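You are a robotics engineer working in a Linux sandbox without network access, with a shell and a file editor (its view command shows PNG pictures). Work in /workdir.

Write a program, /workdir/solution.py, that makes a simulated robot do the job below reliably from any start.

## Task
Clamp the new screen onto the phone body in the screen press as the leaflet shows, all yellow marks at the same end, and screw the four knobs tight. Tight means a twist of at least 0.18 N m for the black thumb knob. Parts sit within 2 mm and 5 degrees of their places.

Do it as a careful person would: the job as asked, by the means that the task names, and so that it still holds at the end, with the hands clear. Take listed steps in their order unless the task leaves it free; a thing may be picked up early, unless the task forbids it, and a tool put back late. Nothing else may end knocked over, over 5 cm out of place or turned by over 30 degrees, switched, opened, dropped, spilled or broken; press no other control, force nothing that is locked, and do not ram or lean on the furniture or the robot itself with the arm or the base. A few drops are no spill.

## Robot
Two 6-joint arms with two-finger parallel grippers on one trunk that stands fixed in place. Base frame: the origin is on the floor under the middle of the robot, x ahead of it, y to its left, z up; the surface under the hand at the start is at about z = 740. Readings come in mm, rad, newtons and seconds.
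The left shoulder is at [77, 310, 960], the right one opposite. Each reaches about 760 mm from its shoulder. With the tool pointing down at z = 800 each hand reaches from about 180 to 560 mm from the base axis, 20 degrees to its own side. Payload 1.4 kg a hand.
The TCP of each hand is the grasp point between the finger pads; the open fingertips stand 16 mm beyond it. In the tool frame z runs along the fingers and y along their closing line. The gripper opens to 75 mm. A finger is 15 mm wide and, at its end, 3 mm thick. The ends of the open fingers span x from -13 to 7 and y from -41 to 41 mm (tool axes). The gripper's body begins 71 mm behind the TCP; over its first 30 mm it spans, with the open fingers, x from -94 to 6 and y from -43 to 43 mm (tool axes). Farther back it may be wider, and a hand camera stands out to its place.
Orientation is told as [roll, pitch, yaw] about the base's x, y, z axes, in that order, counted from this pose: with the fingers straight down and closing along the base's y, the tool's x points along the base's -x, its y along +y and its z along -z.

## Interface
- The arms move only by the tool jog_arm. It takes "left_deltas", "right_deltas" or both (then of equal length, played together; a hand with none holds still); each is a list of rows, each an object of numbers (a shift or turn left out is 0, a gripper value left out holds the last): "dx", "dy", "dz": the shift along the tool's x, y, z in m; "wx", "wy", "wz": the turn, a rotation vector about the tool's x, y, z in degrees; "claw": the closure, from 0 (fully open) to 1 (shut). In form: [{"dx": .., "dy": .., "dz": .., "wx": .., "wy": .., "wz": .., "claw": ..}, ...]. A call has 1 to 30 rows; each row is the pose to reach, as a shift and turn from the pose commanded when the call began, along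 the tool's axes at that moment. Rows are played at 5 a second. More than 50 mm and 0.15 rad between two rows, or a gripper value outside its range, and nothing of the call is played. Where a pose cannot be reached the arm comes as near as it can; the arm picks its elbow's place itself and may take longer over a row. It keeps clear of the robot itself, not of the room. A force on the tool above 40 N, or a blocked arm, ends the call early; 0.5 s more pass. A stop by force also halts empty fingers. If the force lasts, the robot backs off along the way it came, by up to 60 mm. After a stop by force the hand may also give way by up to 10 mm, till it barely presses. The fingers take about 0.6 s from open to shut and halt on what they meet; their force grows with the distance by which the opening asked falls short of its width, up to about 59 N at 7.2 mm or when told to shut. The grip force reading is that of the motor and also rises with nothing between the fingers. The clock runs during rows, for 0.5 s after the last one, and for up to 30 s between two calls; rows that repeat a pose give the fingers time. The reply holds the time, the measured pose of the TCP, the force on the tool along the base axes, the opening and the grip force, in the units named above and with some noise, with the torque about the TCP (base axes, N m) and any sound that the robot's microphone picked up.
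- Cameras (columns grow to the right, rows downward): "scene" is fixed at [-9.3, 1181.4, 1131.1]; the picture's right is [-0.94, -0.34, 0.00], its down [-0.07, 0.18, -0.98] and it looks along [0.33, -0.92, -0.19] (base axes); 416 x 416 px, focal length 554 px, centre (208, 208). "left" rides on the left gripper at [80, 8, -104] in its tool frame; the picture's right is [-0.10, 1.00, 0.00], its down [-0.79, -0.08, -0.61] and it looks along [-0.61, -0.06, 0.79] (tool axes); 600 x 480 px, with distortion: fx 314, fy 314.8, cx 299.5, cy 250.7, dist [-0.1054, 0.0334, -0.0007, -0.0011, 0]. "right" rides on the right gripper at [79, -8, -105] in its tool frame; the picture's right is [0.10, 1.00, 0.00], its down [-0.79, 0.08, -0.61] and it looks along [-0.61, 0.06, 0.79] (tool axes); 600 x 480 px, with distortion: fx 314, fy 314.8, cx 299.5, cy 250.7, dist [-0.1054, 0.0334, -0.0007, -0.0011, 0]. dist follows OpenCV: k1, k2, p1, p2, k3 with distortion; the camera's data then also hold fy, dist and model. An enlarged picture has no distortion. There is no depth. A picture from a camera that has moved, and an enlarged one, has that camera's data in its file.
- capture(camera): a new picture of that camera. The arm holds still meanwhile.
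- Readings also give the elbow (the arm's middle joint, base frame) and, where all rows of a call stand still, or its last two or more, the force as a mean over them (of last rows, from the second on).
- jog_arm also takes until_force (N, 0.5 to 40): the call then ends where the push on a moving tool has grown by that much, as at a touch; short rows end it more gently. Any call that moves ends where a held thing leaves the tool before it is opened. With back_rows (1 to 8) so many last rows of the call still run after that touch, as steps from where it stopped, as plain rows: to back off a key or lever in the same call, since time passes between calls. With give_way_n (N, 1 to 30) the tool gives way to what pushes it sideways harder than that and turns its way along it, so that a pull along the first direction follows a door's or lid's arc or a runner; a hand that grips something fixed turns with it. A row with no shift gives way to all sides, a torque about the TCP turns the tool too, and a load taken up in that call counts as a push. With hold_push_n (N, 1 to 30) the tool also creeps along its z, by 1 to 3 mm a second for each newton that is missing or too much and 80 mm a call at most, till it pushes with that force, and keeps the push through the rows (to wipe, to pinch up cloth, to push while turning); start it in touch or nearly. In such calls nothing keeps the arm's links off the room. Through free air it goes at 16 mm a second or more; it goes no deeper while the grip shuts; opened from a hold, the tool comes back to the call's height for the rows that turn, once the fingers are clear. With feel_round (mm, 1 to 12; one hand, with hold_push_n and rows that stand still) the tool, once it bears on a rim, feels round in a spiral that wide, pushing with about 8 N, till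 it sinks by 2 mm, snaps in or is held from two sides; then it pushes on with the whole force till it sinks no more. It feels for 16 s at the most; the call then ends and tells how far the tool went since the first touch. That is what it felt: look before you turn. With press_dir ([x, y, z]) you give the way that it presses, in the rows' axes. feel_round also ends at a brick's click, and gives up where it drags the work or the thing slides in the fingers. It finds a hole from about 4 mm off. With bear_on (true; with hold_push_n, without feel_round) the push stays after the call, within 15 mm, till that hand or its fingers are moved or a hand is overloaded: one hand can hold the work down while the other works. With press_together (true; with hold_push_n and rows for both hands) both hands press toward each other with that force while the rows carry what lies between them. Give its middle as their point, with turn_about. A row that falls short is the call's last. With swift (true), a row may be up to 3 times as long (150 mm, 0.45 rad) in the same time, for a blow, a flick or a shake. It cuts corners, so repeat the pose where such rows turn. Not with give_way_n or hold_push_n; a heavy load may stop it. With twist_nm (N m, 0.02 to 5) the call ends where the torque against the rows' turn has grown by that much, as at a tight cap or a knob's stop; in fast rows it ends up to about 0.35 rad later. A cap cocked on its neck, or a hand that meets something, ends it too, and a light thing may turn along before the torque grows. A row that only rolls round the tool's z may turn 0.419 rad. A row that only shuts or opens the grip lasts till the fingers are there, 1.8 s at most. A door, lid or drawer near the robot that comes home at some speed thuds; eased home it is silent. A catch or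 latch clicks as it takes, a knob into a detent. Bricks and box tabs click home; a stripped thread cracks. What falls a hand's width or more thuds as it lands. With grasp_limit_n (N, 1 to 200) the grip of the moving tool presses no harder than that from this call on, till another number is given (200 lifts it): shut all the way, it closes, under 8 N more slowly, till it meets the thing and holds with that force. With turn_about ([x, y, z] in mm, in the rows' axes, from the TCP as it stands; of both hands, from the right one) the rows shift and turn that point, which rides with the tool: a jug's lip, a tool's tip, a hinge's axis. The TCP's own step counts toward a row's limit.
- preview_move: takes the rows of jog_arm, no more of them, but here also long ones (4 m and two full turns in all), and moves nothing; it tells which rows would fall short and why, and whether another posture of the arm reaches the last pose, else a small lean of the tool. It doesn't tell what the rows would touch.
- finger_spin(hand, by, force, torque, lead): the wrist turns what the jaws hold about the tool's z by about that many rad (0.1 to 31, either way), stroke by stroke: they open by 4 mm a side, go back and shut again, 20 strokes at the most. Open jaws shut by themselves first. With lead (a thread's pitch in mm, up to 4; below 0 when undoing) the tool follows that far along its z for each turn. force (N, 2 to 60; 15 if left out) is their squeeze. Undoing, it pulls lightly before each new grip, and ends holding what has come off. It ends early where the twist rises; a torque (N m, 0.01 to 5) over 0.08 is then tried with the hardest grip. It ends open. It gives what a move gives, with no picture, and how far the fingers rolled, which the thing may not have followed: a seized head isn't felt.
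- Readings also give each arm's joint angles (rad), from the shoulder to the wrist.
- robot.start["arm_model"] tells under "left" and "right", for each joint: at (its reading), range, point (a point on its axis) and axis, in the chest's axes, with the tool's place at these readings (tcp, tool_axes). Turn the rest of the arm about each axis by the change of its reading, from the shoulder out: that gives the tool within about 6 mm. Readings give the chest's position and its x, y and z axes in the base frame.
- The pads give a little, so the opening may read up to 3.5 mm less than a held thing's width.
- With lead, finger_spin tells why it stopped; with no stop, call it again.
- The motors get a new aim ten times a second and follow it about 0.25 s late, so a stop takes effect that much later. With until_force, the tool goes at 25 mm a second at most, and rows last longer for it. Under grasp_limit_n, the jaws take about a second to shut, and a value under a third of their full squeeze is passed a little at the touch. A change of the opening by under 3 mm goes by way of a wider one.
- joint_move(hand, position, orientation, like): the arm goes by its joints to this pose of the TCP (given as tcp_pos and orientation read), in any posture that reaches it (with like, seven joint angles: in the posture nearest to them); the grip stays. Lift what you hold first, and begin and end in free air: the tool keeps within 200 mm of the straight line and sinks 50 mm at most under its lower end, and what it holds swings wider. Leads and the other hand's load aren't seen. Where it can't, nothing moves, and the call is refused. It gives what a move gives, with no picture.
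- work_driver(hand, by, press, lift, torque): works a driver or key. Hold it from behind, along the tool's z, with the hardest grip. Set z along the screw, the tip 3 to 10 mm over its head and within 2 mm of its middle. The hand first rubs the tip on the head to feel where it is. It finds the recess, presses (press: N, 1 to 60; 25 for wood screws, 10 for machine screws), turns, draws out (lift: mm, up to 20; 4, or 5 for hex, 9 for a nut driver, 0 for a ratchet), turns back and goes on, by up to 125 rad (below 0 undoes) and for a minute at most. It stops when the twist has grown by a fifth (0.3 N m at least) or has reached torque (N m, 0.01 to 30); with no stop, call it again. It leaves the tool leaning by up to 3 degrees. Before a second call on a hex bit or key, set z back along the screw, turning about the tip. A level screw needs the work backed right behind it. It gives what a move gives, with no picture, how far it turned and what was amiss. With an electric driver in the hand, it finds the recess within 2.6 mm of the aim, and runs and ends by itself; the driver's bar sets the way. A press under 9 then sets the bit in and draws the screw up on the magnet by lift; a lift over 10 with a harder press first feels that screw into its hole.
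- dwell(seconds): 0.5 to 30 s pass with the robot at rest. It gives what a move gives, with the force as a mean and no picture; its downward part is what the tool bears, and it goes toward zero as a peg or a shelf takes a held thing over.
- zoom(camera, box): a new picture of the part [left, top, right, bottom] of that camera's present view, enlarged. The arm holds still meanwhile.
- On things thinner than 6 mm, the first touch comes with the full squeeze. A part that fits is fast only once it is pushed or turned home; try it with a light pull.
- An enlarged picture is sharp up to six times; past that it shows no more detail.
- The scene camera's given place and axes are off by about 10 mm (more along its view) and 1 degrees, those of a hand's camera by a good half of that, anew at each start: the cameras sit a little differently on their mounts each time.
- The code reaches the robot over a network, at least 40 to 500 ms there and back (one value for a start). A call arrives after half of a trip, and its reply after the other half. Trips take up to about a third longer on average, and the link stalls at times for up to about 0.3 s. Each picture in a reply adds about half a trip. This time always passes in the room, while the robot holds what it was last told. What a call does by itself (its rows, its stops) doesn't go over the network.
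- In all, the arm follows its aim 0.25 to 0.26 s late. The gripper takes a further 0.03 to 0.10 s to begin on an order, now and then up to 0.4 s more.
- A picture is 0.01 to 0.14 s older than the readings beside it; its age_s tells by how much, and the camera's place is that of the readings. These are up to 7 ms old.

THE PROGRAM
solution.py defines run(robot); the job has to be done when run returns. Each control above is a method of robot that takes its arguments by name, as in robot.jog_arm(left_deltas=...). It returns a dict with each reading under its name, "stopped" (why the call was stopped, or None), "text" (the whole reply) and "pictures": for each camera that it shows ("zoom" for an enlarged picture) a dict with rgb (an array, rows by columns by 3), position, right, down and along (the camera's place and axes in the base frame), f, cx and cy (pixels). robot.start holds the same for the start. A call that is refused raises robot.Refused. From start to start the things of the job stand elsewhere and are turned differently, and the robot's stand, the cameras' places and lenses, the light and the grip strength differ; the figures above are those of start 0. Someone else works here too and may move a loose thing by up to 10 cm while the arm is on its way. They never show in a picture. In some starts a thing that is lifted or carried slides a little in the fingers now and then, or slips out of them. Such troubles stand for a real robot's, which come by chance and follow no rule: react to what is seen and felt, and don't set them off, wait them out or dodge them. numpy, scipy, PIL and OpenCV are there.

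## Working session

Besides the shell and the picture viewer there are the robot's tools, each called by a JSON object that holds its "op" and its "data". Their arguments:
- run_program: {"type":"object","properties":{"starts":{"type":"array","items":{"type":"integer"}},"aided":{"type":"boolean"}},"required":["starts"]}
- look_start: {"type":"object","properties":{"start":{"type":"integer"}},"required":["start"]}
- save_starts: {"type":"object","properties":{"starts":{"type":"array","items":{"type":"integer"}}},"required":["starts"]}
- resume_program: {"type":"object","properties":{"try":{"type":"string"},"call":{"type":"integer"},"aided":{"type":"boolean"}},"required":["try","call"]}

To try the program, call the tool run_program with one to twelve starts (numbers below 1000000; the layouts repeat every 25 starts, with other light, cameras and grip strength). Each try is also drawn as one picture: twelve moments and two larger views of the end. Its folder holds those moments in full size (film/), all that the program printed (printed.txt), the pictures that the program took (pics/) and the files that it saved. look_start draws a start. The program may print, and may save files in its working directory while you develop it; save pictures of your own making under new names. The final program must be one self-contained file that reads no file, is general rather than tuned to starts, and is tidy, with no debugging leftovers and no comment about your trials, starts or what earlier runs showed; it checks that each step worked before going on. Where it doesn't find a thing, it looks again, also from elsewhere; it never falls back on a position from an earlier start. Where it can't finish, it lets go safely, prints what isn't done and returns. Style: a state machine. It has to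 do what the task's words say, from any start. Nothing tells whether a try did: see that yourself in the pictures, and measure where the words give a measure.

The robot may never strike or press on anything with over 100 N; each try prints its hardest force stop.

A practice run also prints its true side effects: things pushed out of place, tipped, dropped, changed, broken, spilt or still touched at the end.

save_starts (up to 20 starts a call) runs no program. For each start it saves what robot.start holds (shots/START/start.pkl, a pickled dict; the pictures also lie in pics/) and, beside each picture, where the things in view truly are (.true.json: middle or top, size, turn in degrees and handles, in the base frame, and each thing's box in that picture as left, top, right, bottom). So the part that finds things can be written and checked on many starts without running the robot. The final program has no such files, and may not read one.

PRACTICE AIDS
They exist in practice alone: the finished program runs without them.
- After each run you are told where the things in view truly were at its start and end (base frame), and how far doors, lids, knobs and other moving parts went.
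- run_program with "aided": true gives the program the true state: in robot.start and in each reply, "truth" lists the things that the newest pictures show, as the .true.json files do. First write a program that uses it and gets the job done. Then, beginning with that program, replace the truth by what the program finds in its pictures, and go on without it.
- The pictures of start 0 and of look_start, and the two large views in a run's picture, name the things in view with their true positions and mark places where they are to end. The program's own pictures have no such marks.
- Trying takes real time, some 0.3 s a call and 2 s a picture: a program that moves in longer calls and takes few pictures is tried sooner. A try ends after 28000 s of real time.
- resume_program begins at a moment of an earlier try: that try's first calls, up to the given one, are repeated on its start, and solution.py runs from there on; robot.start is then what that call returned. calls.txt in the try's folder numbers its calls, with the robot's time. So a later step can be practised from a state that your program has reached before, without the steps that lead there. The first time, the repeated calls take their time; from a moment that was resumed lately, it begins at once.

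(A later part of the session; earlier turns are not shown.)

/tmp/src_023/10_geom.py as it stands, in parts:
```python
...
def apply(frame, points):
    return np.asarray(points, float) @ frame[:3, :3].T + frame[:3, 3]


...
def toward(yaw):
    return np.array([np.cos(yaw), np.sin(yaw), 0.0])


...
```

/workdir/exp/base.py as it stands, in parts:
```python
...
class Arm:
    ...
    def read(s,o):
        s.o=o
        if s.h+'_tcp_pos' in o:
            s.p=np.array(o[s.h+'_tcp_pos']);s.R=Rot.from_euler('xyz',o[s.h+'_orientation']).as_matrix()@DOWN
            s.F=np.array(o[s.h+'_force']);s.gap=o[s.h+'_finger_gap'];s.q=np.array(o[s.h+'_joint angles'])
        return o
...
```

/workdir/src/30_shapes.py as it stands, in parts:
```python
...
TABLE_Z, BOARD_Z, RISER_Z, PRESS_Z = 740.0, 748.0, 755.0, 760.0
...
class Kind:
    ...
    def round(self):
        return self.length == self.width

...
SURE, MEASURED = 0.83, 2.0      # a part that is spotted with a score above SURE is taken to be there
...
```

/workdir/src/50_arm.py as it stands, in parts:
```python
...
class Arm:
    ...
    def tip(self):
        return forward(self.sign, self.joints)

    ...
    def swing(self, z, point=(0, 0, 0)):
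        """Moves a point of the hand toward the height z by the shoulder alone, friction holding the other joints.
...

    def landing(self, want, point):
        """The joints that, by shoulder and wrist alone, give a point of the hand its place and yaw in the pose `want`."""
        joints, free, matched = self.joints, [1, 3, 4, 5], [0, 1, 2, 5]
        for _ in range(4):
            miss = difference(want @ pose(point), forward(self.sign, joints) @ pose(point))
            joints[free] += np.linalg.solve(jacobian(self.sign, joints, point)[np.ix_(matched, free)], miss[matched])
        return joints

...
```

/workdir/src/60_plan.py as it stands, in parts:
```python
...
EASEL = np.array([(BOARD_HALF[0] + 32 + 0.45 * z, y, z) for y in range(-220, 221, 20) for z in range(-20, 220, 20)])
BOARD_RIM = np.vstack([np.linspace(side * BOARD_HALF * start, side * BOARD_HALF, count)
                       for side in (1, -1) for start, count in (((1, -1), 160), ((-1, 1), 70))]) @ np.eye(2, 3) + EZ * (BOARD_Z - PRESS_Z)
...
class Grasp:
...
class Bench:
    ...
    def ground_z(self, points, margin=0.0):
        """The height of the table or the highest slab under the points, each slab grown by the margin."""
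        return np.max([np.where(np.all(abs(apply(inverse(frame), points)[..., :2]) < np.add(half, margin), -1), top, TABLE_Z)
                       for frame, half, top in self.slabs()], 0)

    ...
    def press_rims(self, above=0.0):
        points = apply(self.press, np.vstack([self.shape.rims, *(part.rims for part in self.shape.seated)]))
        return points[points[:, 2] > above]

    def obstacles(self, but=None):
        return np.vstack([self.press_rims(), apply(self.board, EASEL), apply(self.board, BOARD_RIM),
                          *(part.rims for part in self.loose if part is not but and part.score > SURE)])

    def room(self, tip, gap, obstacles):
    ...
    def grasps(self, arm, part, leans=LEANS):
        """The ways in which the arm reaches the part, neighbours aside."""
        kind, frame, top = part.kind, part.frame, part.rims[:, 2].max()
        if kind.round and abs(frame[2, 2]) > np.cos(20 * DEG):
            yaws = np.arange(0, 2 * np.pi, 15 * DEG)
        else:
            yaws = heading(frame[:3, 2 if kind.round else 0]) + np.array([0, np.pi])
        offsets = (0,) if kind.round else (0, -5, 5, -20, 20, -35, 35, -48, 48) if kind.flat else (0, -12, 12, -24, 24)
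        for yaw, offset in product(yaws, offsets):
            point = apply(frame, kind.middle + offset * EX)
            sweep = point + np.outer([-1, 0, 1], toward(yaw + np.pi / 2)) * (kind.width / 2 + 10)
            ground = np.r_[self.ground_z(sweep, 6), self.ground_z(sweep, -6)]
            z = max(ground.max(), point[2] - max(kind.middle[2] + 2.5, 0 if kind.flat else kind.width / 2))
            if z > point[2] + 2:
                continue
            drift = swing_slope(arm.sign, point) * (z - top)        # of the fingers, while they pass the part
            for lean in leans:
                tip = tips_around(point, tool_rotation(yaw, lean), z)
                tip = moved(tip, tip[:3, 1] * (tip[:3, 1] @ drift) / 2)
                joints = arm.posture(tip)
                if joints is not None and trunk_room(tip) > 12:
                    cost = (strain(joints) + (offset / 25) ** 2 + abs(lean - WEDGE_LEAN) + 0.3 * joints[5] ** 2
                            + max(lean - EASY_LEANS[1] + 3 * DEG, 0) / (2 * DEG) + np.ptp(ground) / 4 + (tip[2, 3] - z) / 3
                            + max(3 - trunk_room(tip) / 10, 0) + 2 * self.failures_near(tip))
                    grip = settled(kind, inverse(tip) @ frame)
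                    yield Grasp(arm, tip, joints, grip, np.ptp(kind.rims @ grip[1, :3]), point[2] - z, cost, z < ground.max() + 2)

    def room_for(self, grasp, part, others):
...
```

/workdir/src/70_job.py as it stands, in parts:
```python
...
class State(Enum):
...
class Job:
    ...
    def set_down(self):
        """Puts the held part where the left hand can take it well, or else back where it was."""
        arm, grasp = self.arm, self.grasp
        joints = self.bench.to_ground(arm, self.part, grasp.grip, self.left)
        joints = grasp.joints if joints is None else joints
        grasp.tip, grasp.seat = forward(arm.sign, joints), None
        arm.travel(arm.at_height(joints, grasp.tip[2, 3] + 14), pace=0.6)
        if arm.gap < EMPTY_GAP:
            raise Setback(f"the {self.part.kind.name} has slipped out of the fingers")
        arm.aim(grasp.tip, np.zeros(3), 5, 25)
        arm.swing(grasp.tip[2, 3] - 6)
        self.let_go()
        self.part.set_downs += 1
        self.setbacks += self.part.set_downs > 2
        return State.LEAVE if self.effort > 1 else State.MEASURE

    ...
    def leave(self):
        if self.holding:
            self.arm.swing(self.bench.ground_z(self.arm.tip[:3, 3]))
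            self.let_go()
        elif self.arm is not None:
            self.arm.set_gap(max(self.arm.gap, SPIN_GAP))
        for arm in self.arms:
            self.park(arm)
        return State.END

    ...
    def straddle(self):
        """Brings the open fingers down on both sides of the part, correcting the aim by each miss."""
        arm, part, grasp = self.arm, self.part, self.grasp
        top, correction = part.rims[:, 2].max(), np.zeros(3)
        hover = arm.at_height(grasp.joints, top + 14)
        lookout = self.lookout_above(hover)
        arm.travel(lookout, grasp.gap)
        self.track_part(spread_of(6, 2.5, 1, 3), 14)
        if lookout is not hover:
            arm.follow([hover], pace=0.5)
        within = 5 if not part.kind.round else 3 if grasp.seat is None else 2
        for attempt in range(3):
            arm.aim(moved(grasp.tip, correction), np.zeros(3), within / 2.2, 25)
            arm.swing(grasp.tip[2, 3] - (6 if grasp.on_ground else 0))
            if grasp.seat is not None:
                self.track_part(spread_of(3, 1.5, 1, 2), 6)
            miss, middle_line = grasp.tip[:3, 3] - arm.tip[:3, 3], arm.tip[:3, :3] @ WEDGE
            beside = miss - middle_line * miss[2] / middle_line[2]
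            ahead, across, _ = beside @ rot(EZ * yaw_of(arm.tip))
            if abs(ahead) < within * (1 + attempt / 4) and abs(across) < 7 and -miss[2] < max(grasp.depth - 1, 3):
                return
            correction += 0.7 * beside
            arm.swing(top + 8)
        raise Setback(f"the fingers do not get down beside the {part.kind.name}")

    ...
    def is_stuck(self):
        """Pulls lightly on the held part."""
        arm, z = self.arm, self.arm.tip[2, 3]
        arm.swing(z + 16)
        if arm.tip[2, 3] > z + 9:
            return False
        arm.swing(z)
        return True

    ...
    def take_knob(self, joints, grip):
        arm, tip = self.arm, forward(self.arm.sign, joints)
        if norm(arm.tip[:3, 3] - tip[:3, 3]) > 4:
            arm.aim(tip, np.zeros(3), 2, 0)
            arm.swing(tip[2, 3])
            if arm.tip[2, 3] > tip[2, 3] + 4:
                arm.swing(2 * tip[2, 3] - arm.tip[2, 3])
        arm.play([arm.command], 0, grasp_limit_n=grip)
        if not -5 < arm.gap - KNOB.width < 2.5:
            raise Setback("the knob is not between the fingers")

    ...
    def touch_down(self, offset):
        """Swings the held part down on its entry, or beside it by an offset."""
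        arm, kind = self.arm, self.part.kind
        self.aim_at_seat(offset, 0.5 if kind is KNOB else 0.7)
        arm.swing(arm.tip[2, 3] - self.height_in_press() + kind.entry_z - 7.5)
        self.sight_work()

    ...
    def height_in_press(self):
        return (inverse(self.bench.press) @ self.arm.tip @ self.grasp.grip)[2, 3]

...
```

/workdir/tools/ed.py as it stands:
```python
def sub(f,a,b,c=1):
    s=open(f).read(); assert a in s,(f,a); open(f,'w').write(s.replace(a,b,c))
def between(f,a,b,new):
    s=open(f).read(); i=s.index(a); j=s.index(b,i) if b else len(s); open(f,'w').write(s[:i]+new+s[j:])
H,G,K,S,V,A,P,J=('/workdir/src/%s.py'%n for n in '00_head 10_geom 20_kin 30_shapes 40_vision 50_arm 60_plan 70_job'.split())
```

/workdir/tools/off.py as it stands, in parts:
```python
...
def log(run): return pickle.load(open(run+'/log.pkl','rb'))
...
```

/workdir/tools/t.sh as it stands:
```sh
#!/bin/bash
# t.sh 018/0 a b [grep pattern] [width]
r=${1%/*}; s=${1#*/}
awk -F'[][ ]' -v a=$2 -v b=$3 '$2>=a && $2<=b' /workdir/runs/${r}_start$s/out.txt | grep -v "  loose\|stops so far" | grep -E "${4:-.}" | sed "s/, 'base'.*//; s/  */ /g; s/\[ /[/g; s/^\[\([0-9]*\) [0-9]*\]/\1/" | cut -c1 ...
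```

```bash
cd /workdir && cat tools/picks.py tools/off.py | head -90
```

```text
# re-plans each logged PICK with the present code; shows lookout heights and refits with blockers
exec(open('/workdir/tools/off.py').read())
src=open('/workdir/dev/log.py').read()
ROBOT=None
exec(src[src.index('def _named'):src.index('def hook')]); _NAMED=_named()
for r in sys.argv[1:]:
    run='runs/%s_start%s'%tuple(r.split('/'));L=log(run);out=[];cnt=0
    for i,e in enumerate(L):
        if e['kind']=='state' and e['name']=='PICK':
            cnt+=1
            if cnt>26: break
            job=_thaw(e['job'],{});g0=job.grasp;job.arm=g0.arm;part=job.part
            hover=g0.arm.at_height(g0.joints,part.rims[:,2].max()+14)
            up=forward(g0.arm.sign,job.lookout_above(hover))[2,3]-forward(g0.arm.sign,hover)[2,3]
            g=job.bench.plan(job.left,job.right,part)
            d=lambda g:'None' if g is None else '%s y%d l%d %s'%(g.arm.side[0],round(yaw_of(g.tip)/DEG),round(np.arcsin(-g.tip[2,0])/DEG),'D' if g.seat is not None else 'I')
            o=''
            if d(g)!=d(g0): o+=' plan->'+d(g)
            if up>1: o+=' up%d'%up
            for f in L[i+1:]:
                if f['kind']=='state': break
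                if f['kind']=='fit' and f['tag']=='track_part':
                    v=view(run,f['views'][0]);part.frame=f['guesses'][0];v.blockers+=job.bench.blockers(part)
                    ft=locate([v],part.kind,f['guesses'],f['spread'],f['reach']);j=norm(difference(ft.frame,part.frame)[:3])
                    ok=ft.good(0.5+0.4*ramp(j,8,16));ch=norm(difference(ft.frame,f['frame'])[:3])
                    if not ok or ch>1: o+=' [%d %.2f->%.2f n%d ch%.1f j%d %s]'%(f['n'],f['share'],ft.share,ft.count,ch,j,'ok' if ok else 'BAD')
            if o: out.append('%d %s %s%s'%(e['n'],part.kind.name[:3],d(g0),o))
    print(r,' | '.join(out),flush=True)
# offline helpers: loads src and run folders
import glob,json,pickle,os,sys,time
for f in sorted(glob.glob('/workdir/src/*.py')): exec(compile(open(f).read(),f,'exec'))
np.set_printoptions(precision=2,suppress=True,linewidth=200)
@lru_cache(None)
def picfiles(run):
    fs=sorted([x for x in glob.glob(f'{run}/pics/*.png') if '/000_' not in x.split('pics')[1]],key=lambda x:int(x.split('/')[-1].split('_')[0]))
    ns=[e['n'] for e in log(run) if e['kind']=='call' and e['name'] in('zoom','capture')]
    return dict(zip(ns,fs[-len(ns):]))
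def picture(run,n):
    f=picfiles(run)[n]
    p=json.load(open(f[:-3]+'json'));p['rgb']=cv2.imread(f)[...,::-1];return p
def view(run,e):
    v=View(picture(run,e['n']),e['frame'],[Solid(b) for b in e['blockers']]);v.n=e['n'];return v
@lru_cache(4)
def log(run): return pickle.load(open(run+'/log.pkl','rb'))
def draw(v,items=(),text='',mask=False):
    im=v.rgb.clip(0,255).astype('uint8').copy()
    for k,(shape,frame) in enumerate(items):
        for u in v.edges(shape,frame)[1]: cv2.circle(im,tuple(np.round(u*8).astype(int).tolist()),8,[(0,255,0),(255,0,255),(0,255,255)][k%3],-1,cv2.LINE_AA,3)
    im=cv2.resize(im,(600,480));cv2.putText(im,text,(4,16),0,.55,(0,0,0),3);cv2.putText(im,text,(4,16),0,.55,(255,255,0),1);return im
def sheet(ims,cols=3,out='/tmp/m.png',width=1800):
    ims=list(ims)
    while len(ims)%cols: ims.append(ims[0]*0)
    M=np.vstack([np.hstack(ims[i:i+cols]) for i in range(0,len(ims),cols)])
    if M.shape[1]>width: M=cv2.resize(M,None,fx=width/M.shape[1],fy=width/M.shape[1],interpolation=cv2.INTER_AREA)
    cv2.imwrite(out,M[...,::-1])
PRESS=PressShape();KINDS={k.name:k for k in LEAFLET};U6=np.array([1,1,1,1/DEG,1/DEG,1/DEG])
def kind_of(name):
    for w,k in (('pad ',PAD),('silicone',PAD),('phone',PHONE),('black screen',SCREEN),('plate',PLATE),('clamp bar',BAR),('collar',COLLAR),('knob',KNOB)):
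        if w in name: return k
def shape_of(e):
    if e['shape']!='press': return KINDS[e['shape']]
    s=PressShape(); s.seated=[Part(KINDS[n],f) for n,f in e['seated']]; return s
def show_fits(run,ns,cols=3,bare=False):
    ims=[]
    for e in log(run):
        if e['kind']=='fit' and (ns(e) if callable(ns) else e['n'] in ns):
            ims+=[draw(view(run,v),[] if bare else [(shape_of(e),e['frame'])],'%d %s %.2f'%(v['n'],e['tag'],e['share'])) for v in e['views']]
    return ims
```

```bash
cd /workdir && diff -r src /tmp/src_023 && echo same; tools/t.sh 023/41 170 260 'swing|SETBACK' 140 | head -30; python3 - <<'E'
exec(open('/workdir/tools/off.py').read())
import re
# lag of the shoulder at the end of downward swings in free air (small Fz), for each start and arm
for s in (27,38,43,47,29,31,33,41,44,48,34,40):
    L=log('runs/023_start%d'%s); o=[]
    for side in ('left','right'):
        d=[(e['command']-e['angles'])[1]*1000 for e in L if e['kind']=='sent' and e['tag']=='swing' and e['side']==side and e['state'] in ('PICK',State.PICK)]
        dn=[x for x in d if x>0]; up=[x for x in d if x<0]
        o.append('%s n%d down %s'%(side,len(dn),np.percentile(dn,[10,50,90]).round() if dn else ''))
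    print(s,*o)
E
```

```text
same
170 swing tip [612.8 -35.3 759.5] lag [-6. 36. -12. -4. 4. 1.] F [-2.2 -1.5 1.7] gap 75.0
171 swing tip [616.4 -33.9 770.8] lag [-5. -25. -11. -3. 3. 1.] F [4.1 0.8 -1.3] gap 75.0
173 swing tip [609.8 -33.4 764.2] lag [-5. 45. -13. 2. -0. 2.] F [0.7 -1.2 0.8] gap 75.0
174 swing tip [612.6 -31.6 774.2] lag [-6. -19. -13. 2. 0. 1.] F [4.6 2.2 -1.6] gap 75.0
176 swing tip [606.7 -36.4 760.7] lag [-5. 39. -13. 3. 0. 2.] F [-2.1 -1.7 1. ] gap 75.0
177 swing tip [610.4 -33.6 773.9] lag [-6. -20. -12. 3. 0. 3.] F [3.9 1.9 -2.2] gap 75.0
177 SETBACK PICK the fingers do not get down beside the screen
191 swing tip [593. -34.6 761.1] lag [-5. 39. -16. -4. 3. 5.] F [-3. -1.7 1.3] gap 75.0
192 swing tip [595.3 -32.9 768.5] lag [-5. -29. -15. -4. 3. 4.] F [0.1 -1. -1.9] gap 75.0
194 swing tip [587. -34.6 756.9] lag [-5. 32. -13. 1. 1. 2.] F [-5.4 -2.8 1.8] gap 75.0
195 swing tip [591.7 -32. 771.7] lag [-5. -23. -14. 2. 1. 2.] F [2.4 0.3 -2.5] gap 75.0
196 swing tip [588.5 -33.7 761.8] lag [-5. 41. -15. 2. 1. 2.] F [-1.7 -1.7 1.1] gap 75.0
197 swing tip [590.3 -32.4 768.1] lag [-6. -30. -13. 1. 1. 2.] F [1. 0.1 -2.9] gap 75.0
197 SETBACK PICK the fingers do not get down beside the screen
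211 swing tip [635.2 -35.3 765.7] lag [-6. 44. -21. -5. 5. -0.] F [-3.5 -2.9 1.9] gap 75.0
212 swing tip [636.6 -34.2 770.9] lag [-7. -25. -20. -5. 6. -0.] F [2.2 1. -1.2] gap 75.0
214 swing tip [627.5 -34.2 761.8] lag [-7. 40. -21. 7. 5. -1.] F [-3.4 -0.9 1.1] gap 75.0
215 swing tip [630.4 -32.1 769.1] lag [-7. -33. -10. 4. 5. -1.] F [0.6 -1. -3.2] gap 75.0
217 swing tip [626.4 -35.8 762.9] lag [-6. 43. -13. 6. 4. -0.] F [-1.6 -0.9 1.4] gap 75.0
218 swing tip [627.5 -34.6 766.6] lag [-7. -35. -6. 1. 4. -3.] F [-0.3 -0.6 -2.2] gap 75.0
218 SETBACK PICK the fingers do not get down beside the screen
232 swing tip [613.6 -35.7 760.8] lag [-5. 38. -9. -2. 4. -2.] F [-2.6 -2.6 1.8] gap 75.0
233 swing tip [615.3 -34. 767.2] lag [-6. -31. -8. -2. 4. -1.] F [-0.2 0. -2.3] gap 75.0
235 swing tip [607.1 -34.5 759.4] lag [-7. 36. -9. 0. 1. -3.] F [-3.8 -2.6 1.1] gap 75.0
236 swing tip [611.1 -33.1 771.6] lag [-5. -24. -8. -0. -0. -3.] F [2.3 1.1 -1.3] gap 75.0
237 swing tip [607.6 -34.4 760.5] lag [-7. 38. -9. 0. 1. -3.] F [-2. -0.2 1.3] gap 75.0
238 swing tip [610.5 -32.7 770.1] lag [-6. -26. -8. 0. 0. -3.] F [2. 1.1 -2.6] gap 75.0
238 SETBACK PICK the fingers do not get down beside the screen
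252 swing tip [593.6 -34.2 762.5] lag [-5. 42. -16. -0. 0. 4.] F [-2. -2.5 2.1] gap 75.0
253 swing tip [596.7 -31.8 773.8] lag [-6. -19. -16. -0. 1. 4.] F [3.3 0.8 -1.7] gap 75.0
27 left n16 down [27. 40. 44.] right n3 down [27. 34. 35.]
38 left n15 down [30. 37. 45.] right n3 down [28. 42. 49.]
43 left n16 down [27. 38. 47.] right n5 down [28. 31. 38.]
47 left n15 down [25. 38. 47.] right n1 down [31. 31. 31.]
29 left n14 down [25. 34. 44.] right n3 down [29. 30. 34.]
31 left n15 down [30. 35. 43.] right n5 down [28. 33. 34.]
33 left n16 down [27. 35. 42.] right n0 down 
41 left n3 down [18. 26. 28.] right n152 down [28. 41. 51.]
44 left n14 down [28. 37. 43.] right n4 down [26. 31. 36.]
48 left n22 down [30. 43. 54.] right n1 down [32. 32. 32.]
34 left n16 down [30. 38. 46.] right n6 down [29. 33. 37.]
40 left n15 down [28. 34. 43.] right n1 down [30. 30. 30.]
```

```bash
cd /workdir && python3 - <<'E'
exec(open('/workdir/tools/off.py').read())
import re
for run,starts in (('023',(27,38,43,47,29,31,33,41,44,48,34,40)),('022',(20,7,9,17,1,12,21,24,15))):
  for s in starts:
    r='runs/%s_start%d'%(run,s); L=log(r); S=[e for e in L if e['kind']=='sent']; o=[]
    for l in open(r+'/out.txt'):
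        if 'STUCK' in l:
            n=int(l[1:].split()[0]); st='True' in l
            i=max(k for k,e in enumerate(S) if e['n']<=n); i-=st
            o.append('%s%s%.1f'%(str(S[i]['state'])[-7:-4] if 'KNOB' not in str(S[i]['state']) else '', 'S' if st else 'F', S[i]['tip'][2,3]-S[i-1]['tip'][2,3]))
    print(run,s,' '.join(o))
E
```

```text
023 27 F18.2 F17.2 F19.9 F18.8 F24.1 F24.1 F18.7 F18.3 F18.5 S3.3 S3.6 S2.9 S3.0
023 38 F14.0 F13.6 F13.0 S3.2 S3.7 F18.1 S3.3 S3.5
023 43 F17.1 S3.1 S3.3 S2.8 S3.4
023 47 S2.4 S2.9 F18.7 F17.6 S2.6 S2.4
023 29 S3.3 S3.4 S3.1 F17.0 S3.0
023 31 S2.1 S2.4 S2.3 S1.9
023 33 RECF9.9 RECS8.0 S2.9 F23.2 F15.8 S3.0 S2.5
023 41 
023 44 S2.3 S2.5 S2.3 S2.0
023 48 S3.3 F13.0 F15.7 F16.2 F17.8 F18.3 S3.1 F16.5 F14.8 S2.9 F14.5 F14.5 S3.1
023 34 S2.1 S2.2 S1.7 S2.3
023 40 S2.8 S3.1 S2.3 S3.1
022 20 S3.0 S3.1 S2.8 F12.4 S2.9
022 7 S1.8 S2.2 F17.2 F19.5 S1.4 S1.5
022 9 S2.0 S2.1 S1.8 S1.9
022 17 S1.9 S2.3 S1.9 S1.2
022 1 S3.1 S3.1 S3.0 S2.9
022 12 S3.5 S3.3 F20.4 F14.6 S3.0 S3.3
022 21 S1.9 F21.0 F17.0 F21.0 S1.7 S1.5 S1.6
022 24 S2.8 S3.0 F21.6 S3.9 S2.3
022 15 S3.1 S3.6 S3.1 S3.2
```

```bash
cd /workdir && python3 - <<'E'
exec(open('tools/ed.py').read())
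sub(A,'''    def landing(self, want, point):''','''    def swing_down(self, z, beyond=0.0):
        """Swings the fingertips to the height z and a way beyond it, and farther still if friction holds them short."""
        self.swing(z - beyond)
        short = self.tip[2, 3] - z
        if short > 3:
            self.swing(z - beyond - min(short, 12))

    def landing(self, want, point):''')
sub(J,'''        arm.swing(grasp.tip[2, 3] - 6)
''','''        arm.swing_down(grasp.tip[2, 3], 6)
''')
sub(J,'''            arm.swing(grasp.tip[2, 3] - (6 if grasp.on_ground else 0))
''','''            arm.swing_down(grasp.tip[2, 3], 6 if grasp.on_ground else 0)
''')
sub(J,'''and -miss[2] < max(grasp.depth - 1, 3):''','''and -miss[2] < max(grasp.depth - 1, 3 + attempt / 2):''')
sub(J,'''            arm.swing(tip[2, 3])
            if arm.tip[2, 3] > tip[2, 3] + 4:
                arm.swing(2 * tip[2, 3] - arm.tip[2, 3])
''','''            arm.swing_down(tip[2, 3])
''')
sub(J,'''        arm.swing(arm.tip[2, 3] - self.height_in_press() + kind.entry_z - 7.5)
''','''        arm.swing_down(arm.tip[2, 3] - self.height_in_press() + kind.entry_z, 7.5)
''')
sub(J,'''            self.arm.swing(self.bench.ground_z(self.arm.tip[:3, 3]))
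''','''            self.arm.swing_down(self.bench.ground_z(self.arm.tip[:3, 3]))
''')
sub(J,'''        arm.swing(z + 16)
        if arm.tip[2, 3] > z + 9:''','''        arm.swing(z + (16 if self.part.kind.round else 22))
        if arm.tip[2, 3] > z + 8:''')
sub(P,'''            sweep = point + np.outer([-1, 0, 1], toward(yaw + np.pi / 2)) * (kind.width / 2 + 10)
            ground = np.r_[self.ground_z(sweep, 6), self.ground_z(sweep, -6)]
''','''            sweep = point + np.outer([0, -1, 1], toward(yaw + np.pi / 2)) * (kind.width / 2 + 10)
            ground = np.array([self.ground_z(sweep, 6), self.ground_z(sweep, -6)])
''')
sub(P,'''                    yield Grasp(arm, tip, joints, grip, np.ptp(kind.rims @ grip[1, :3]), point[2] - z, cost, z < ground.max() + 2)
''','''                    width, on_ground = np.ptp(kind.rims @ grip[1, :3]), z < ground[:, 1:].max() + 2
                    yield Grasp(arm, tip, joints, grip, width, point[2] - z, cost, on_ground)
''')
sub(P,'''        return np.vstack([self.press_rims(), apply(self.board, EASEL), apply(self.board, BOARD_RIM),
                          *(part.rims for part in self.loose if part is not but and part.score > SURE)])
''','''        """Points on all that stands about. What is spotted on the press itself counts only once it is measured."""
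        parts = [part for part in self.loose if part is not but and part.score > SURE
                 and (part.score == MEASURED or self.ground_z(part.middle) < PRESS_Z)]
        return np.vstack([self.press_rims(), apply(self.board, EASEL), apply(self.board, BOARD_RIM), *(part.rims for part in parts)])
''')
E
diff -r src /tmp/src_023 | head -80; tools/t.sh 023/33 1000 1130 'SETBACK|loose' 200 | head -5; grep -n "loose" runs/023_start33/out.txt | tail -3 | cut -c1-900
```

```text
diff -r src/50_arm.py /tmp/src_023/50_arm.py
161,167d160
<     def swing_down(self, z, beyond=0.0):
<         """Swings the fingertips to the height z and a way beyond it, and farther still if friction holds them short."""
<         self.swing(z - beyond)
<         short = self.tip[2, 3] - z
<         if short > 3:
<             self.swing(z - beyond - min(short, 12))
< 
diff -r src/60_plan.py /tmp/src_023/60_plan.py
117,120c117,118
<         """Points on all that stands about. What is spotted on the press itself counts only once it is measured."""
<         parts = [part for part in self.loose if part is not but and part.score > SURE
<                  and (part.score == MEASURED or self.ground_z(part.middle) < PRESS_Z)]
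<         return np.vstack([self.press_rims(), apply(self.board, EASEL), apply(self.board, BOARD_RIM), *(part.rims for part in parts)])
---
>         return np.vstack([self.press_rims(), apply(self.board, EASEL), apply(self.board, BOARD_RIM),
>                           *(part.rims for part in self.loose if part is not but and part.score > SURE)])
144,145c142,143
<             sweep = point + np.outer([0, -1, 1], toward(yaw + np.pi / 2)) * (kind.width / 2 + 10)
<             ground = np.array([self.ground_z(sweep, 6), self.ground_z(sweep, -6)])
---
>             sweep = point + np.outer([-1, 0, 1], toward(yaw + np.pi / 2)) * (kind.width / 2 + 10)
>             ground = np.r_[self.ground_z(sweep, 6), self.ground_z(sweep, -6)]
159,160c157
<                     width, on_ground = np.ptp(kind.rims @ grip[1, :3]), z < ground[:, 1:].max() + 2
<                     yield Grasp(arm, tip, joints, grip, width, point[2] - z, cost, on_ground)
---
>                     yield Grasp(arm, tip, joints, grip, np.ptp(kind.rims @ grip[1, :3]), point[2] - z, cost, z < ground.max() + 2)
diff -r src/70_job.py /tmp/src_023/70_job.py
177c177
<         arm.swing_down(grasp.tip[2, 3], 6)
---
>         arm.swing(grasp.tip[2, 3] - 6)
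290c290
<             self.arm.swing_down(self.bench.ground_z(self.arm.tip[:3, 3]))
---
>             self.arm.swing(self.bench.ground_z(self.arm.tip[:3, 3]))
323c323
<             arm.swing_down(grasp.tip[2, 3], 6 if grasp.on_ground else 0)
---
>             arm.swing(grasp.tip[2, 3] - (6 if grasp.on_ground else 0))
329c329
<             if abs(ahead) < within * (1 + attempt / 4) and abs(across) < 7 and -miss[2] < max(grasp.depth - 1, 3 + attempt / 2):
---
>             if abs(ahead) < within * (1 + attempt / 4) and abs(across) < 7 and -miss[2] < max(grasp.depth - 1, 3):
345,346c345,346
<         arm.swing(z + (16 if self.part.kind.round else 22))
<         if arm.tip[2, 3] > z + 8:
---
>         arm.swing(z + 16)
>         if arm.tip[2, 3] > z + 9:
388c388,390
<             arm.swing_down(tip[2, 3])
---
>             arm.swing(tip[2, 3])
>             if arm.tip[2, 3] > tip[2, 3] + 4:
>                 arm.swing(2 * tip[2, 3] - arm.tip[2, 3])
419c421
<         arm.swing_down(arm.tip[2, 3] - self.height_in_press() + kind.entry_z, 7.5)
---
>         arm.swing(arm.tip[2, 3] - self.height_in_press() + kind.entry_z - 7.5)
1004 SETBACK RUN_DOWN there is no room to turn a knob
1011 SETBACK RUN_DOWN there is no room to turn a knob
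1018 SETBACK RUN_DOWN there is no room to turn a knob
1025 SETBACK RUN_DOWN there is no room to turn a knob
1032 SETBACK RUN_DOWN there is no room to turn a knob
1108:[1109 1920]   loose collar:0.73(600,152) knob:0.77(547,41) collar:0.71(535,-119) knob:0.78(711,-21) collar:0.88(691,-11) collar:0.73(626,409) collar:0.71(597,119) collar:0.82(491,186) collar:0.71(576,408) collar:0.81(664,408) collar:0.73(700,286) collar:0.76(701,83) collar:0.95(596,190) collar:0.80(702,104) collar:0.78(702,62) knob:0.92(518,124) collar:0.77(479,130) knob:0.97(298,21) knob:0.88(562,113) knob:0.74(563,202)
1119:[1116 1925]   loose collar:0.73(600,152) knob:0.77(547,41) collar:0.71(535,-119) knob:0.78(711,-21) collar:0.88(691,-11) collar:0.73(626,409) collar:0.71(597,119) collar:0.82(491,186) collar:0.71(576,408) collar:0.81(664,408) collar:0.73(700,286) collar:0.76(701,83) collar:0.95(596,190) collar:0.80(702,104) collar:0.78(702,62) knob:0.92(518,124) collar:0.77(479,130) knob:0.97(298,21) knob:0.88(562,113) knob:0.74(563,202)
1130:[1123 1931]   loose collar:0.73(600,152) knob:0.77(547,41) collar:0.71(535,-119) knob:0.78(711,-21) collar:0.88(691,-11) collar:0.73(626,409) collar:0.71(597,119) collar:0.82(491,186) collar:0.71(576,408) collar:0.81(664,408) collar:0.73(700,286) collar:0.76(701,83) collar:0.95(596,190) collar:0.80(702,104) collar:0.78(702,62) knob:0.92(518,124) collar:0.77(479,130) knob:0.97(298,21) knob:0.88(562,113) knob:0.74(563,202)
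```

```bash
cd /workdir && for s in 27 38 43 47 29 31 33 41 44 48 34 40; do echo "$s: $(grep SETBACK runs/023_start$s/out.txt | sed 's/^\[[0-9]* [0-9]*\] *SETBACK //' | cut -c1-90 | uniq -c | sed 's/  */ /g' | tr '\n' ';' | cut -c1-700)"; done; time python3 tools/picks.py 023/33 023/48; python3 tools/lint.py | grep -v "unused local"
```

```text
27: 
38: 
43:  1 PICK the collar is no longer where it was;
47:  1 PICK the knob is not held well; 1 PICK the knob is no longer where it was;
29: 
31:  1 PICK the screen is no longer where it was;
33:  1 VERIFY the press plate does not sit in its place; 2 INSERT the press plate does not go in; 1 PICK the collar is no longer where it was; 37 RUN_DOWN there is no room to turn a knob;
41:  1 PICK the left arm stopped: stopped in row 9 (left hand): the held thing left the tool; the; 40 PICK the fingers do not get down beside the screen;
44: 
48:  2 PICK the fingers do not get down beside the collar;
34: 
40:  1 VERIFY the clamp bar does not sit in its place; 1 RUN_DOWN the fingers slipped off the knob;
023/33 147 scr l y0 l39 D up8 | 177 pre l y1 l42 D up9 | 223 pre l y-2 l18 D [225 0.94->0.76 n99 ch2.0 j12 ok] | 315 pre l y-79 l21 D [318 0.83->0.66 n96 ch2.4 j17 BAD] | 565 col l y-60 l18 D [567 0.12->0.08 n7 ch4.0 j31 BAD] | 649 kno l y-45 l39 D up9
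023/48 144 scr l y0 l33 D [147 0.83->0.83 n206 ch0.0 j15 BAD] | 428 col l y-75 l39 D up19
unused globals []
unused methods []
unknown attrs ['CELL', 'CORNER', 'SIZE']
long lines 2 lines 1972
real	0m31.352s
user	0m31.339s
sys	0m0.128s
```

```bash
cd /workdir && cat src/40_vision.py
```

```text
# ---------------------------------------------------------------- seeing

def camera_pose(picture):
    left, _, right = np.linalg.svd(np.array([picture["right"], picture["down"], picture["along"]]).T)
    return pose(picture["position"], left @ right)


class Lens:
    def __init__(self, picture):
        self.focal = np.array([picture["f"], picture.get("fy", picture["f"])])
        self.centre = np.array([picture["cx"], picture["cy"]]) - 0.5
        self.distortion = np.array(picture.get("dist", np.zeros(5)), float)
        self.size = np.array(picture["rgb"].shape[1::-1])

    def project(self, points):
        """Pixels of points that are given in the camera's frame."""
        x, y = np.moveaxis(np.clip(points[..., :2] / np.maximum(points[..., 2:], 1), -3, 3), -1, 0)
        k1, k2, p1, p2, k3 = self.distortion
        square = x * x + y * y
        gain = 1 + square * (k1 + square * (k2 + square * k3))
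        bent = np.stack([x * gain + 2 * p1 * x * y + p2 * (square + 2 * x * x),
                         y * gain + 2 * p2 * x * y + p1 * (square + 2 * y * y)], -1)
        return bent * self.focal + self.centre

    def ray(self, pixel):
        direction = np.r_[(pixel - self.centre) / self.focal, 1]
        for _ in range(8):
            direction[:2] += (pixel - self.project(direction)) / self.focal
        return direction

    def covers(self, pixels, border):
        return np.all((pixels > border) & (pixels < self.size - 1 - border), -1)


class View:
    """A picture, the pose of its camera, and the solids that are known to block parts of it."""

    def __init__(self, picture, frame, blockers=()):
        self.lens, self.frame, self.blockers = Lens(picture), frame, list(blockers)
        self.rgb = np.asarray(picture["rgb"], np.float32)
        self.grains = {}

    @property
    def eye(self):
        return self.frame[:3, 3]

    def project(self, points):
        return self.lens.project(apply(inverse(self.frame), points))

    def scale(self, point):
        """Pixels to the millimetre at this point."""
        return self.lens.focal[0] / max(apply(inverse(self.frame), point)[2], 50)

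    def on_plane(self, pixel, z):
        direction = self.frame[:3, :3] @ self.lens.ray(pixel)
        return self.eye + direction * (z - self.eye[2]) / min(direction[2], -0.05)

    def shift_for(self, point, pixels):
        """The shift, level rather than upward, that moves a point by so many pixels."""
        ways, shift = np.diag([1, 1, 0.3]), np.zeros(3)
        for _ in range(3):
            here = self.project(point + shift)
            shift += (self.project(point) + pixels - here) @ np.linalg.pinv(self.project(point + shift + ways) - here) @ ways
        return shift

    def sees(self, points, margin=1.0):
        seen = self.lens.covers(self.project(points), 4)
        for solid in self.blockers:
            seen[seen] = ~solid.hides(points[seen], self.eye, margin)
        return seen

    def sample(self, pixels):
        pixels = pixels.astype(np.float32)
        return cv2.remap(self.rgb, pixels[..., 0], pixels[..., 1], cv2.INTER_CUBIC, borderMode=cv2.BORDER_REPLICATE)

    def edges(self, shape, frame):
        """The shape's visible edge samples: points, pixels, outward normals in the picture, changes of colour."""
        rows = shape.edges(apply(inverse(frame), self.eye))
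        rows = rows[self.sees(apply(frame, rows[:, :3]))]
        points = apply(frame, rows[:, :3])
        pixels = self.project(points)
        along = unit(self.project(apply(frame, rows[:, :3] + 0.1 * rows[:, 3:6])) - pixels)
        outward = self.project(apply(frame, rows[:, :3] + 0.1 * rows[:, 6:9])) - pixels
        normals = along[:, ::-1] * [-1, 1]
        normals[(normals * outward).sum(1) < 0] *= -1
        return points, pixels, normals, rows[:, 9:]

    def grain(self, shrink):
        """The direction of the edges in the shrunken picture, as the cosine and sine of twice their angle."""
        if shrink not in self.grains:
            small = cv2.resize(self.rgb, None, fx=1 / shrink, fy=1 / shrink, interpolation=cv2.INTER_AREA)
            small = np.log(cv2.GaussianBlur(small, (0, 0), 0.7) + 25)
            dx, dy = (cv2.Scharr(small, cv2.CV_32F, *order) / 32 for order in ((1, 0), (0, 1)))
            strength = (dx * dx + dy * dy).sum(2) + 0.05 ** 2
            grain = np.dstack([(dx * dx - dy * dy).sum(2), 2 * (dx * dy).sum(2)]) / strength[..., None]
            self.grains[shrink] = cv2.GaussianBlur(grain, (0, 0), 0.7)
        return self.grains[shrink]


def slide(view, shape, frame, reach, cell):
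    """Slides the shape's edges over the picture. Gives the best matches: a score and a shift for each."""
    _, pixels, normals, _ = view.edges(shape, frame)
    if len(pixels) < 15:
        return [(0.0, np.zeros(3))]
    middle = apply(frame, EZ * shape.height / 2)
    shrink = max(1, round(view.scale(middle) * cell))
    span = int(reach * view.scale(middle) / shrink) + 1
    grain = np.pad(view.grain(shrink), ((span, span + 2), (span, span + 2), (0, 0)))
    cosine, sine = grain[..., 0].copy(), grain[..., 1].copy()
    score = np.zeros((2 * span + 1, 2 * span + 1), np.float32)
    for (column, row), (x, y) in zip(((pixels + 0.5) / shrink).astype(int).tolist(), normals.tolist()):
        window = np.s_[row:row + 2 * span + 1, column:column + 2 * span + 1]
        score += (x * x - y * y) * cosine[window] + 2 * x * y * sine[window]
    peaks = np.argwhere(score == cv2.dilate(score, np.ones((3, 3), np.uint8)))
    peaks = peaks[np.argsort(-score[tuple(peaks.T)])[:3]]
    return [(score[tuple(peak)] / len(pixels), view.shift_for(middle, (peak[::-1] - span) * shrink)) for peak in peaks]


def find_edges(view, pixels, normals, changes, span):
    """How far along its normal each edge really lies, in pixels, and whether it was found at all."""
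    steps = np.arange(-span - 6, span + 6.1, 0.5)
    lines = pixels[:, None] + steps[None, :, None] * normals[:, None]
    along = (normals[:, ::-1] * [-1, 1])[:, None]
    profile = sum(view.sample(lines + aside * along) for aside in (-1.5, -0.5, 0.5, 1.5)) / 4
    slope = 2 * gaussian_filter1d(profile, 1.6, axis=1, order=1)
    strength = np.where(changes.any(1)[:, None], (slope * changes[:, None]).sum(2), norm(slope))
    steps, before, here, after = steps[12:-12], strength[:, 11:-13], strength[:, 12:-12], strength[:, 13:-11]
    sharp = np.maximum(here - np.minimum(strength[:, 5:-19], strength[:, 19:-5]).clip(0), 0)     # a shadow's edge is soft
    peaks = (here > before) & (here >= after) & (sharp > 2.5)
    best = np.arange(len(pixels)), np.argmax(np.sqrt(sharp) * peaks * np.exp(-0.5 * (steps / span) ** 2), 1)
    bend = np.minimum(before[best] - 2 * here[best] + after[best], -1e-6)
    return steps[best[1]] + np.clip(0.25 * (before[best] - after[best]) / bend, -0.5, 0.5), peaks[best]


@dataclass
class Fit:
    frame: np.ndarray
    share: float        # of the visible edge samples, the part that lies on an edge of the picture
    count: int

    def good(self, share=0.5):
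        return self.share >= share and self.count >= 20


def refine(views, shape, prior, spread, reach, shifts=None):
    """Fits the shape's pose to the edges of the views, as the last of them has it.

    `spread` is how far the shift and the turn may stray from the prior; `shifts` are where to begin in each view.
    Earlier views have a shift of their own, for the play in the arm's joints."""
    shifts = np.zeros((len(views), 3)) if shifts is None else np.array(shifts)
    frame, shifts = moved(prior, shifts[-1]), shifts - shifts[-1]
    stiffness = block_diag(np.linalg.inv(spread @ spread.T), np.eye(3 * len(views) - 3), 1e6 * np.eye(3))
    misses = np.zeros(0)
    for part in (1, 0.7, 0.45, 0.3, 0.15, 0):
        slopes, gaps, widths, limits, total = [], [], [], [], 0
        for index, view in enumerate(views):
            seen_at = moved(frame, shifts[index])
            points, pixels, normals, changes = view.edges(shape, seen_at)
            if len(points) == 0:
                continue
            scale = view.scale(seen_at[:3, 3])
            span = float(np.clip(max(part * reach, 0.6) * scale, 2, 40))
            gap, found = find_edges(view, pixels, normals, changes, span)
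            pull = np.stack([((view.project(points + 0.01 * axis) - pixels) * normals).sum(1) / 0.01
                             for axis in np.eye(3)], 1)
            slope = np.zeros((len(points), len(stiffness)))
            slope[:, :3] = slope[:, 6 + 3 * index:9 + 3 * index] = pull
            slope[:, 3:6] = np.cross(points - seen_at[:3, 3], pull)
            slopes.append(slope[found])
            gaps.append(gap[found])
            widths.append(np.full(found.sum(), span / 4))
            limits.append(np.full(found.sum(), max(1.0, 0.45 * scale)))
            total += len(points)
        if total == 0:
            return Fit(prior, 0.0, 0)
        slopes, gaps, widths = np.vstack(slopes), np.concatenate(gaps), np.concatenate(widths)
        strayed, step = np.r_[difference(frame, prior), shifts.ravel()], np.zeros(len(stiffness))
        for _ in range(6):
            weighted = slopes.T / (1 + ((gaps - slopes @ step) / widths) ** 2)
            step = np.linalg.solve(weighted @ slopes + stiffness, weighted @ gaps - stiffness @ strayed)
        frame, shifts = moved(frame, step[:3], step[3:6]), shifts + step[6:].reshape(-1, 3)
        misses = abs(gaps - slopes @ step) / np.concatenate(limits)
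    return Fit(frame, (misses < 1).sum() / total, int((misses < 1).sum()))


def spread_of(shift, lift, tilt, yaw):
    return np.diag([shift, shift, lift, tilt * DEG, tilt * DEG, yaw * DEG])


def locate(views, shape, guesses, spread, reach, keep=3):
    """The best fit that is found within `reach` of any of the guessed poses."""
    cell = 0.6 if shape.length < 50 else 1.3
    slid = [(guess, matches) for guess in guesses for matches in zip(*(slide(view, shape, guess, reach, cell) for view in views))]
    slid.sort(key=lambda entry: -sum(score for score, _ in entry[1]))
    fits = [refine(views, shape, guess, spread, 3 * cell, [shift for _, shift in matches]) for guess, matches in slid[:keep]]
    return max(fits, key=lambda fit: fit.share * min(1, fit.count / 60))


class Plan:
    """A view redrawn as seen from straight above, on the level z. Rows run along x and columns along y."""
    CELL = 2.0
    CORNER, SIZE = np.array([130.0, -520.0]), (335, 560)

    def __init__(self, view, z):
        self.z = z
        grid = np.dstack([np.moveaxis(np.indices(self.SIZE), 0, -1) * self.CELL + self.CORNER, np.full(self.SIZE, z)])
        self.rgb = np.maximum(view.sample(view.project(grid)), 0)
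        self.seen = view.sees(grid.reshape(-1, 3), 3).reshape(self.SIZE)
        self.seen &= norm(grid - view.eye) < 1.8 * (view.eye[2] - z)

    def patches(self, likeness, length, width, rim, least, seen_part=0.7):
        """Where a patch of this size is like the thing and its rim is not: scores with level poses."""
        half = int((np.hypot(length, width) / 2 + rim) / self.CELL) + 1
        x, y = (np.indices((2 * half + 1, 2 * half + 1)) - half) * self.CELL
        seen = self.seen.astype(np.float32)
        layers = np.dstack([likeness.astype(np.float32) * seen, seen])
        yaws = [0.0] if length == width else np.arange(0, np.pi, 7.5 * DEG)
        scores = []
        for yaw in yaws:
            along, across = x * np.cos(yaw) + y * np.sin(yaw), y * np.cos(yaw) - x * np.sin(yaw)
            outside = (np.hypot(x, y) - width / 2 if length == width
                       else np.maximum(abs(along) - length / 2, abs(across) - width / 2))
            inner, outer = (cv2.filter2D(layers, -1, (mask / mask.sum()).astype(np.float32), borderType=cv2.BORDER_CONSTANT)
                            for mask in (outside < 0, (outside > rim / 2) & (outside < rim)))
            scores.append(inner[..., 0] / np.maximum(inner[..., 1], seen_part)
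                          - (outer[..., 0] + np.maximum(seen_part - outer[..., 1], 0)) / np.maximum(outer[..., 1], seen_part))
        best, turn = np.max(scores, 0), np.argmax(scores, 0)
        found = []
        while best.max() > least and len(found) < 12:
            row, column = np.unravel_index(best.argmax(), self.SIZE)
            place = np.r_[self.CORNER + self.CELL * np.array([row, column]), self.z]
            found.append((float(best[row, column]), level(place, yaws[turn[row, column]])))
            cv2.circle(best, (int(column), int(row)), int(max(0.4 * length, 18) / self.CELL), 0, -1)
        return found


def ramp(values, low, high):
    return np.clip((values - low) / (high - low), 0, 1)


def yellow_at(view, points):
    """How yellow the picture is where it shows these points, from 0 to 1."""
    points = points[view.sees(points)]
    if len(points) == 0:
        return 0.0
    red, green, blue = view.sample(view.project(points)[None])[0].T + 5
    return float(np.mean(ramp(blue / green, 0.55, 0.4) * (green > 0.6 * red)))


def marked_end_first(views, kind, frame):
    """The pose of a phone body or screen with its x to the yellow mark; None if no mark shows."""
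    end = np.array(list(product(np.arange(42, 61.5, 0.5), range(-12, 13, 2), [kind.height])))
    frames = [frame, frame @ level((0, 0, 0), np.pi)]
    yellow = [np.mean([yellow_at(view, apply(frame, end)) for view in views]) for frame in frames]
    return frames[np.argmax(yellow)] if max(yellow) > 0.01 + 2 * min(yellow) else None


def spot_press(view, shape):
    """The press in a view whose camera may be some degrees off: a dark plate with posts and a yellow band."""
    plan = Plan(view, PRESS_Z)
    if not plan.seen.any():
        return None
    red, _, blue = np.moveaxis(plan.rgb, -1, 0)
    dark = ramp(red / np.median(red[plan.seen]), 0.75, 0.55) * ramp((blue + 5) / (red + 5), 0.6, 0.8)
    band = np.linspace((79, -55, 0), (79, 55, 0), 30)
    loose = spread_of(30, 30, 6, 6)
    for (_, frame), end in product(plan.patches(dark, shape.length, shape.width, 14, 0.4)[:2], (0, np.pi)):
        guesses = [moved(frame, EZ * z, EZ * (end + yaw * DEG)) for yaw in (-5, -2.5, 0, 2.5, 5) for z in (-20, 0, 20)]
        fit = refine([view], shape, locate([view], shape, guesses, loose, 30, keep=5).frame, loose, 3)
        if fit.good(0.65) and fit.count > 120 and yellow_at(view, apply(fit.frame, band)) > 0.35:
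            return fit
    return None


def fingertips(views, mount):
    """Midway between the tips of the open fingers, in the camera's frame, from enlarged views of them."""
    lens = views[0].lens
    vivid = cv2.GaussianBlur(np.max([view.rgb.max(2) + 2 * np.ptp(view.rgb, axis=2) for view in views], 0), (0, 0), 0.8)
    dull = vivid < (np.median(vivid[:len(vivid) // 4]) + np.percentile(vivid, 4)) / 2
    count, labels, stats, _ = cv2.connectedComponentsWithStats(dull.astype(np.uint8))
    if count < 3:
        return None
    rays = []
    for label in 1 + np.argsort(stats[1:, cv2.CC_STAT_AREA])[-2:]:
        rows, columns = np.nonzero(labels == label)
        rays.append(lens.ray(np.array([columns[rows < rows.min() + 6].mean(), rows.min() - 0.5])))
    first, second = sorted(rays, key=lambda ray: ray[0])
    depths, miss = np.linalg.lstsq(np.c_[-first, second], mount[1, :3] * (FULL_GAP + 3), rcond=None)[:2]
    middle = (first * depths[0] + second * depths[1]) / 2 + 1.5 * mount[2, :3]     # the very ends don't show
    return middle if miss.sum() < 25 and norm(apply(mount, middle)) < 30 else None


def board_colour(views, press):
    """The board's colour in these views of one camera, against which other colours are judged."""
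    grid = np.array(list(product(range(-120, 0, 8), [*range(-300, -90, 8), *range(90, 300, 8)], [BOARD_Z - PRESS_Z])))
    points = apply(press, grid)
    return np.median(np.vstack([view.sample(view.project(points)[None])[0][view.sees(points, 5)] for view in views]), 0)


def flat_kind_at(view, frame, board):
    """Which of the four flat parts lies at this pose, by the colours of its top."""
    points = apply(frame, list(product(range(-54, 55, 3), range(-22, 23, 3), [0])))
    colours = view.sample(view.project(points)[None])[0][view.sees(points, 3)]
    red, green, blue = (colours / board + 0.03).T
    if len(red) < 0.9 * len(points):
        return None
    if np.median(red / green) > 1.8:
        return PAD
    if np.mean((green > 1.3 * red) & (green > 0.95 * blue)) > 0.02:
        return PHONE
    return SCREEN if np.mean((blue < 0.6 * green) & (green > 0.5)) > 0.01 and np.median(green) < 0.7 or np.median(green) < 0.4 else PLATE


def spot_parts(view, board, ground_z):
    """What in the view may be a part, with its rough pose."""
    plan = Plan(view, RISER_Z)
    red, green, blue = np.moveaxis(plan.rgb / board + 0.03, -1, 0)
    bluish, dark = ramp(blue / red, 1.06, 1.16), ramp(red, 0.6, 0.45)
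    deep_blue = ramp(blue / red, 2.0, 2.8) * ramp(blue, 0.25, 0.45)
    bright = np.clip(60 * blue, 0, 255).astype(np.uint8)
    disc = cv2.getStructuringElement(cv2.MORPH_ELLIPSE, (17, 17))
    filled = cv2.morphologyEx(bright, cv2.MORPH_CLOSE, np.ones((5, 5), np.uint8))
    white = ramp((filled + 1.0) / (cv2.morphologyEx(filled, cv2.MORPH_OPEN, disc) + 1.0), 1.05, 1.25)
    searches = ((PAD, np.max([bluish, dark, ramp(red / green, 1.8, 2.4)], 0), 16, 0.55),
                (BAR, deep_blue, 14, 0.5),
                (KNOB, dark * (1 - deep_blue), 14, 0.45),
                (COLLAR, white * ramp(blue / red, 0.85, 1.05) * (1 - deep_blue), 10, 0.4))
    found = []
    for like, likeness, rim, least in searches:
        for score, frame in plan.patches(likeness, like.length, like.width, rim, least):
            kind = flat_kind_at(view, frame, board) if like.flat else like
            if kind is not None:
                pixel = view.project(frame[:3, 3])
                feet = np.linspace(*(view.on_plane(pixel, z + kind.height / 2) for z in (PRESS_Z + 40, TABLE_Z)), 61)
                feet -= EZ * kind.height / 2
                foot = feet[np.argmax(feet[:, 2] < ground_z(feet) + (4 if kind.flat else 0.5))]
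                found.append(Part(kind, pose(foot, frame[:3, :3]), score))
    return found


def find_lie(views, kind, frame):
    """How a part lies, given roughly where it is: level, unless it fits clearly better tipped."""
    if kind.round:
        tilts = (30, 60, 90) if kind is COLLAR else (15, 40, 60, 85, 130)
        upright = [np.eye(3)]
        tipped = [rot(toward(way * DEG) * tilt * DEG) for tilt in tilts for way in range(0, 360, 24)] + [rot(EX * np.pi)]
    else:
        ends = (0, 180) if kind is SCREEN else (0,)
        upright = [rot(EZ * (heading(frame[:3, 0]) + (end + yaw) * DEG)) for end in ends for yaw in (-6, -3, 0, 3, 6)]
        tilts = [EY * 8, EY * -8] + [EX * roll for roll in ((-12, 12) if kind.flat else (-20, 20, 90))]
        tipped = [turn @ rot(tilt * DEG) for turn in upright for tilt in tilts]
    middle = apply(frame, EZ * kind.height / 2)
    level_fit, tipped_fit = (locate(views, kind, [pose(middle - turn @ EZ * kind.height / 2, turn) for turn in turns],
                                    spread_of(8, 6, tilt, 8), 20, keep)
                             for turns, tilt, keep in ((upright, 0.3 if kind.round else 5, 4), (tipped, 20, 14 if kind.round else 4)))
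    return tipped_fit if tipped_fit.share > level_fit.share + 0.04 else level_fit


def caught_poses(kind, seat):
    """How a part may lie that has not gone all the way down into its seat."""
    tilted = [seat @ pose(EZ * lift / 2, rot(axis * side * lift / size))
              for axis, size in ((EY, kind.length), (EX, kind.width)) if size > 50 for side in (1, -1) for lift in (5, 10, 16, 22)]
    return tilted + [moved(seat, EZ * lift) for lift in (4, 8, 12, 18)]


def stood_up(kind, frame):
    """The fitted pose with the top up, where either face may be the top, and level if it nearly is."""
    if frame[2, 2] < 0 and kind in (BAR, COLLAR):
        frame = turned_over(kind, frame)
    if tilt_of(frame) > (8 if kind.round else 2.5) * DEG:
        return frame
    return turned_about(frame, apply(frame, kind.middle), np.cross(frame[:3, 2], EZ))
```

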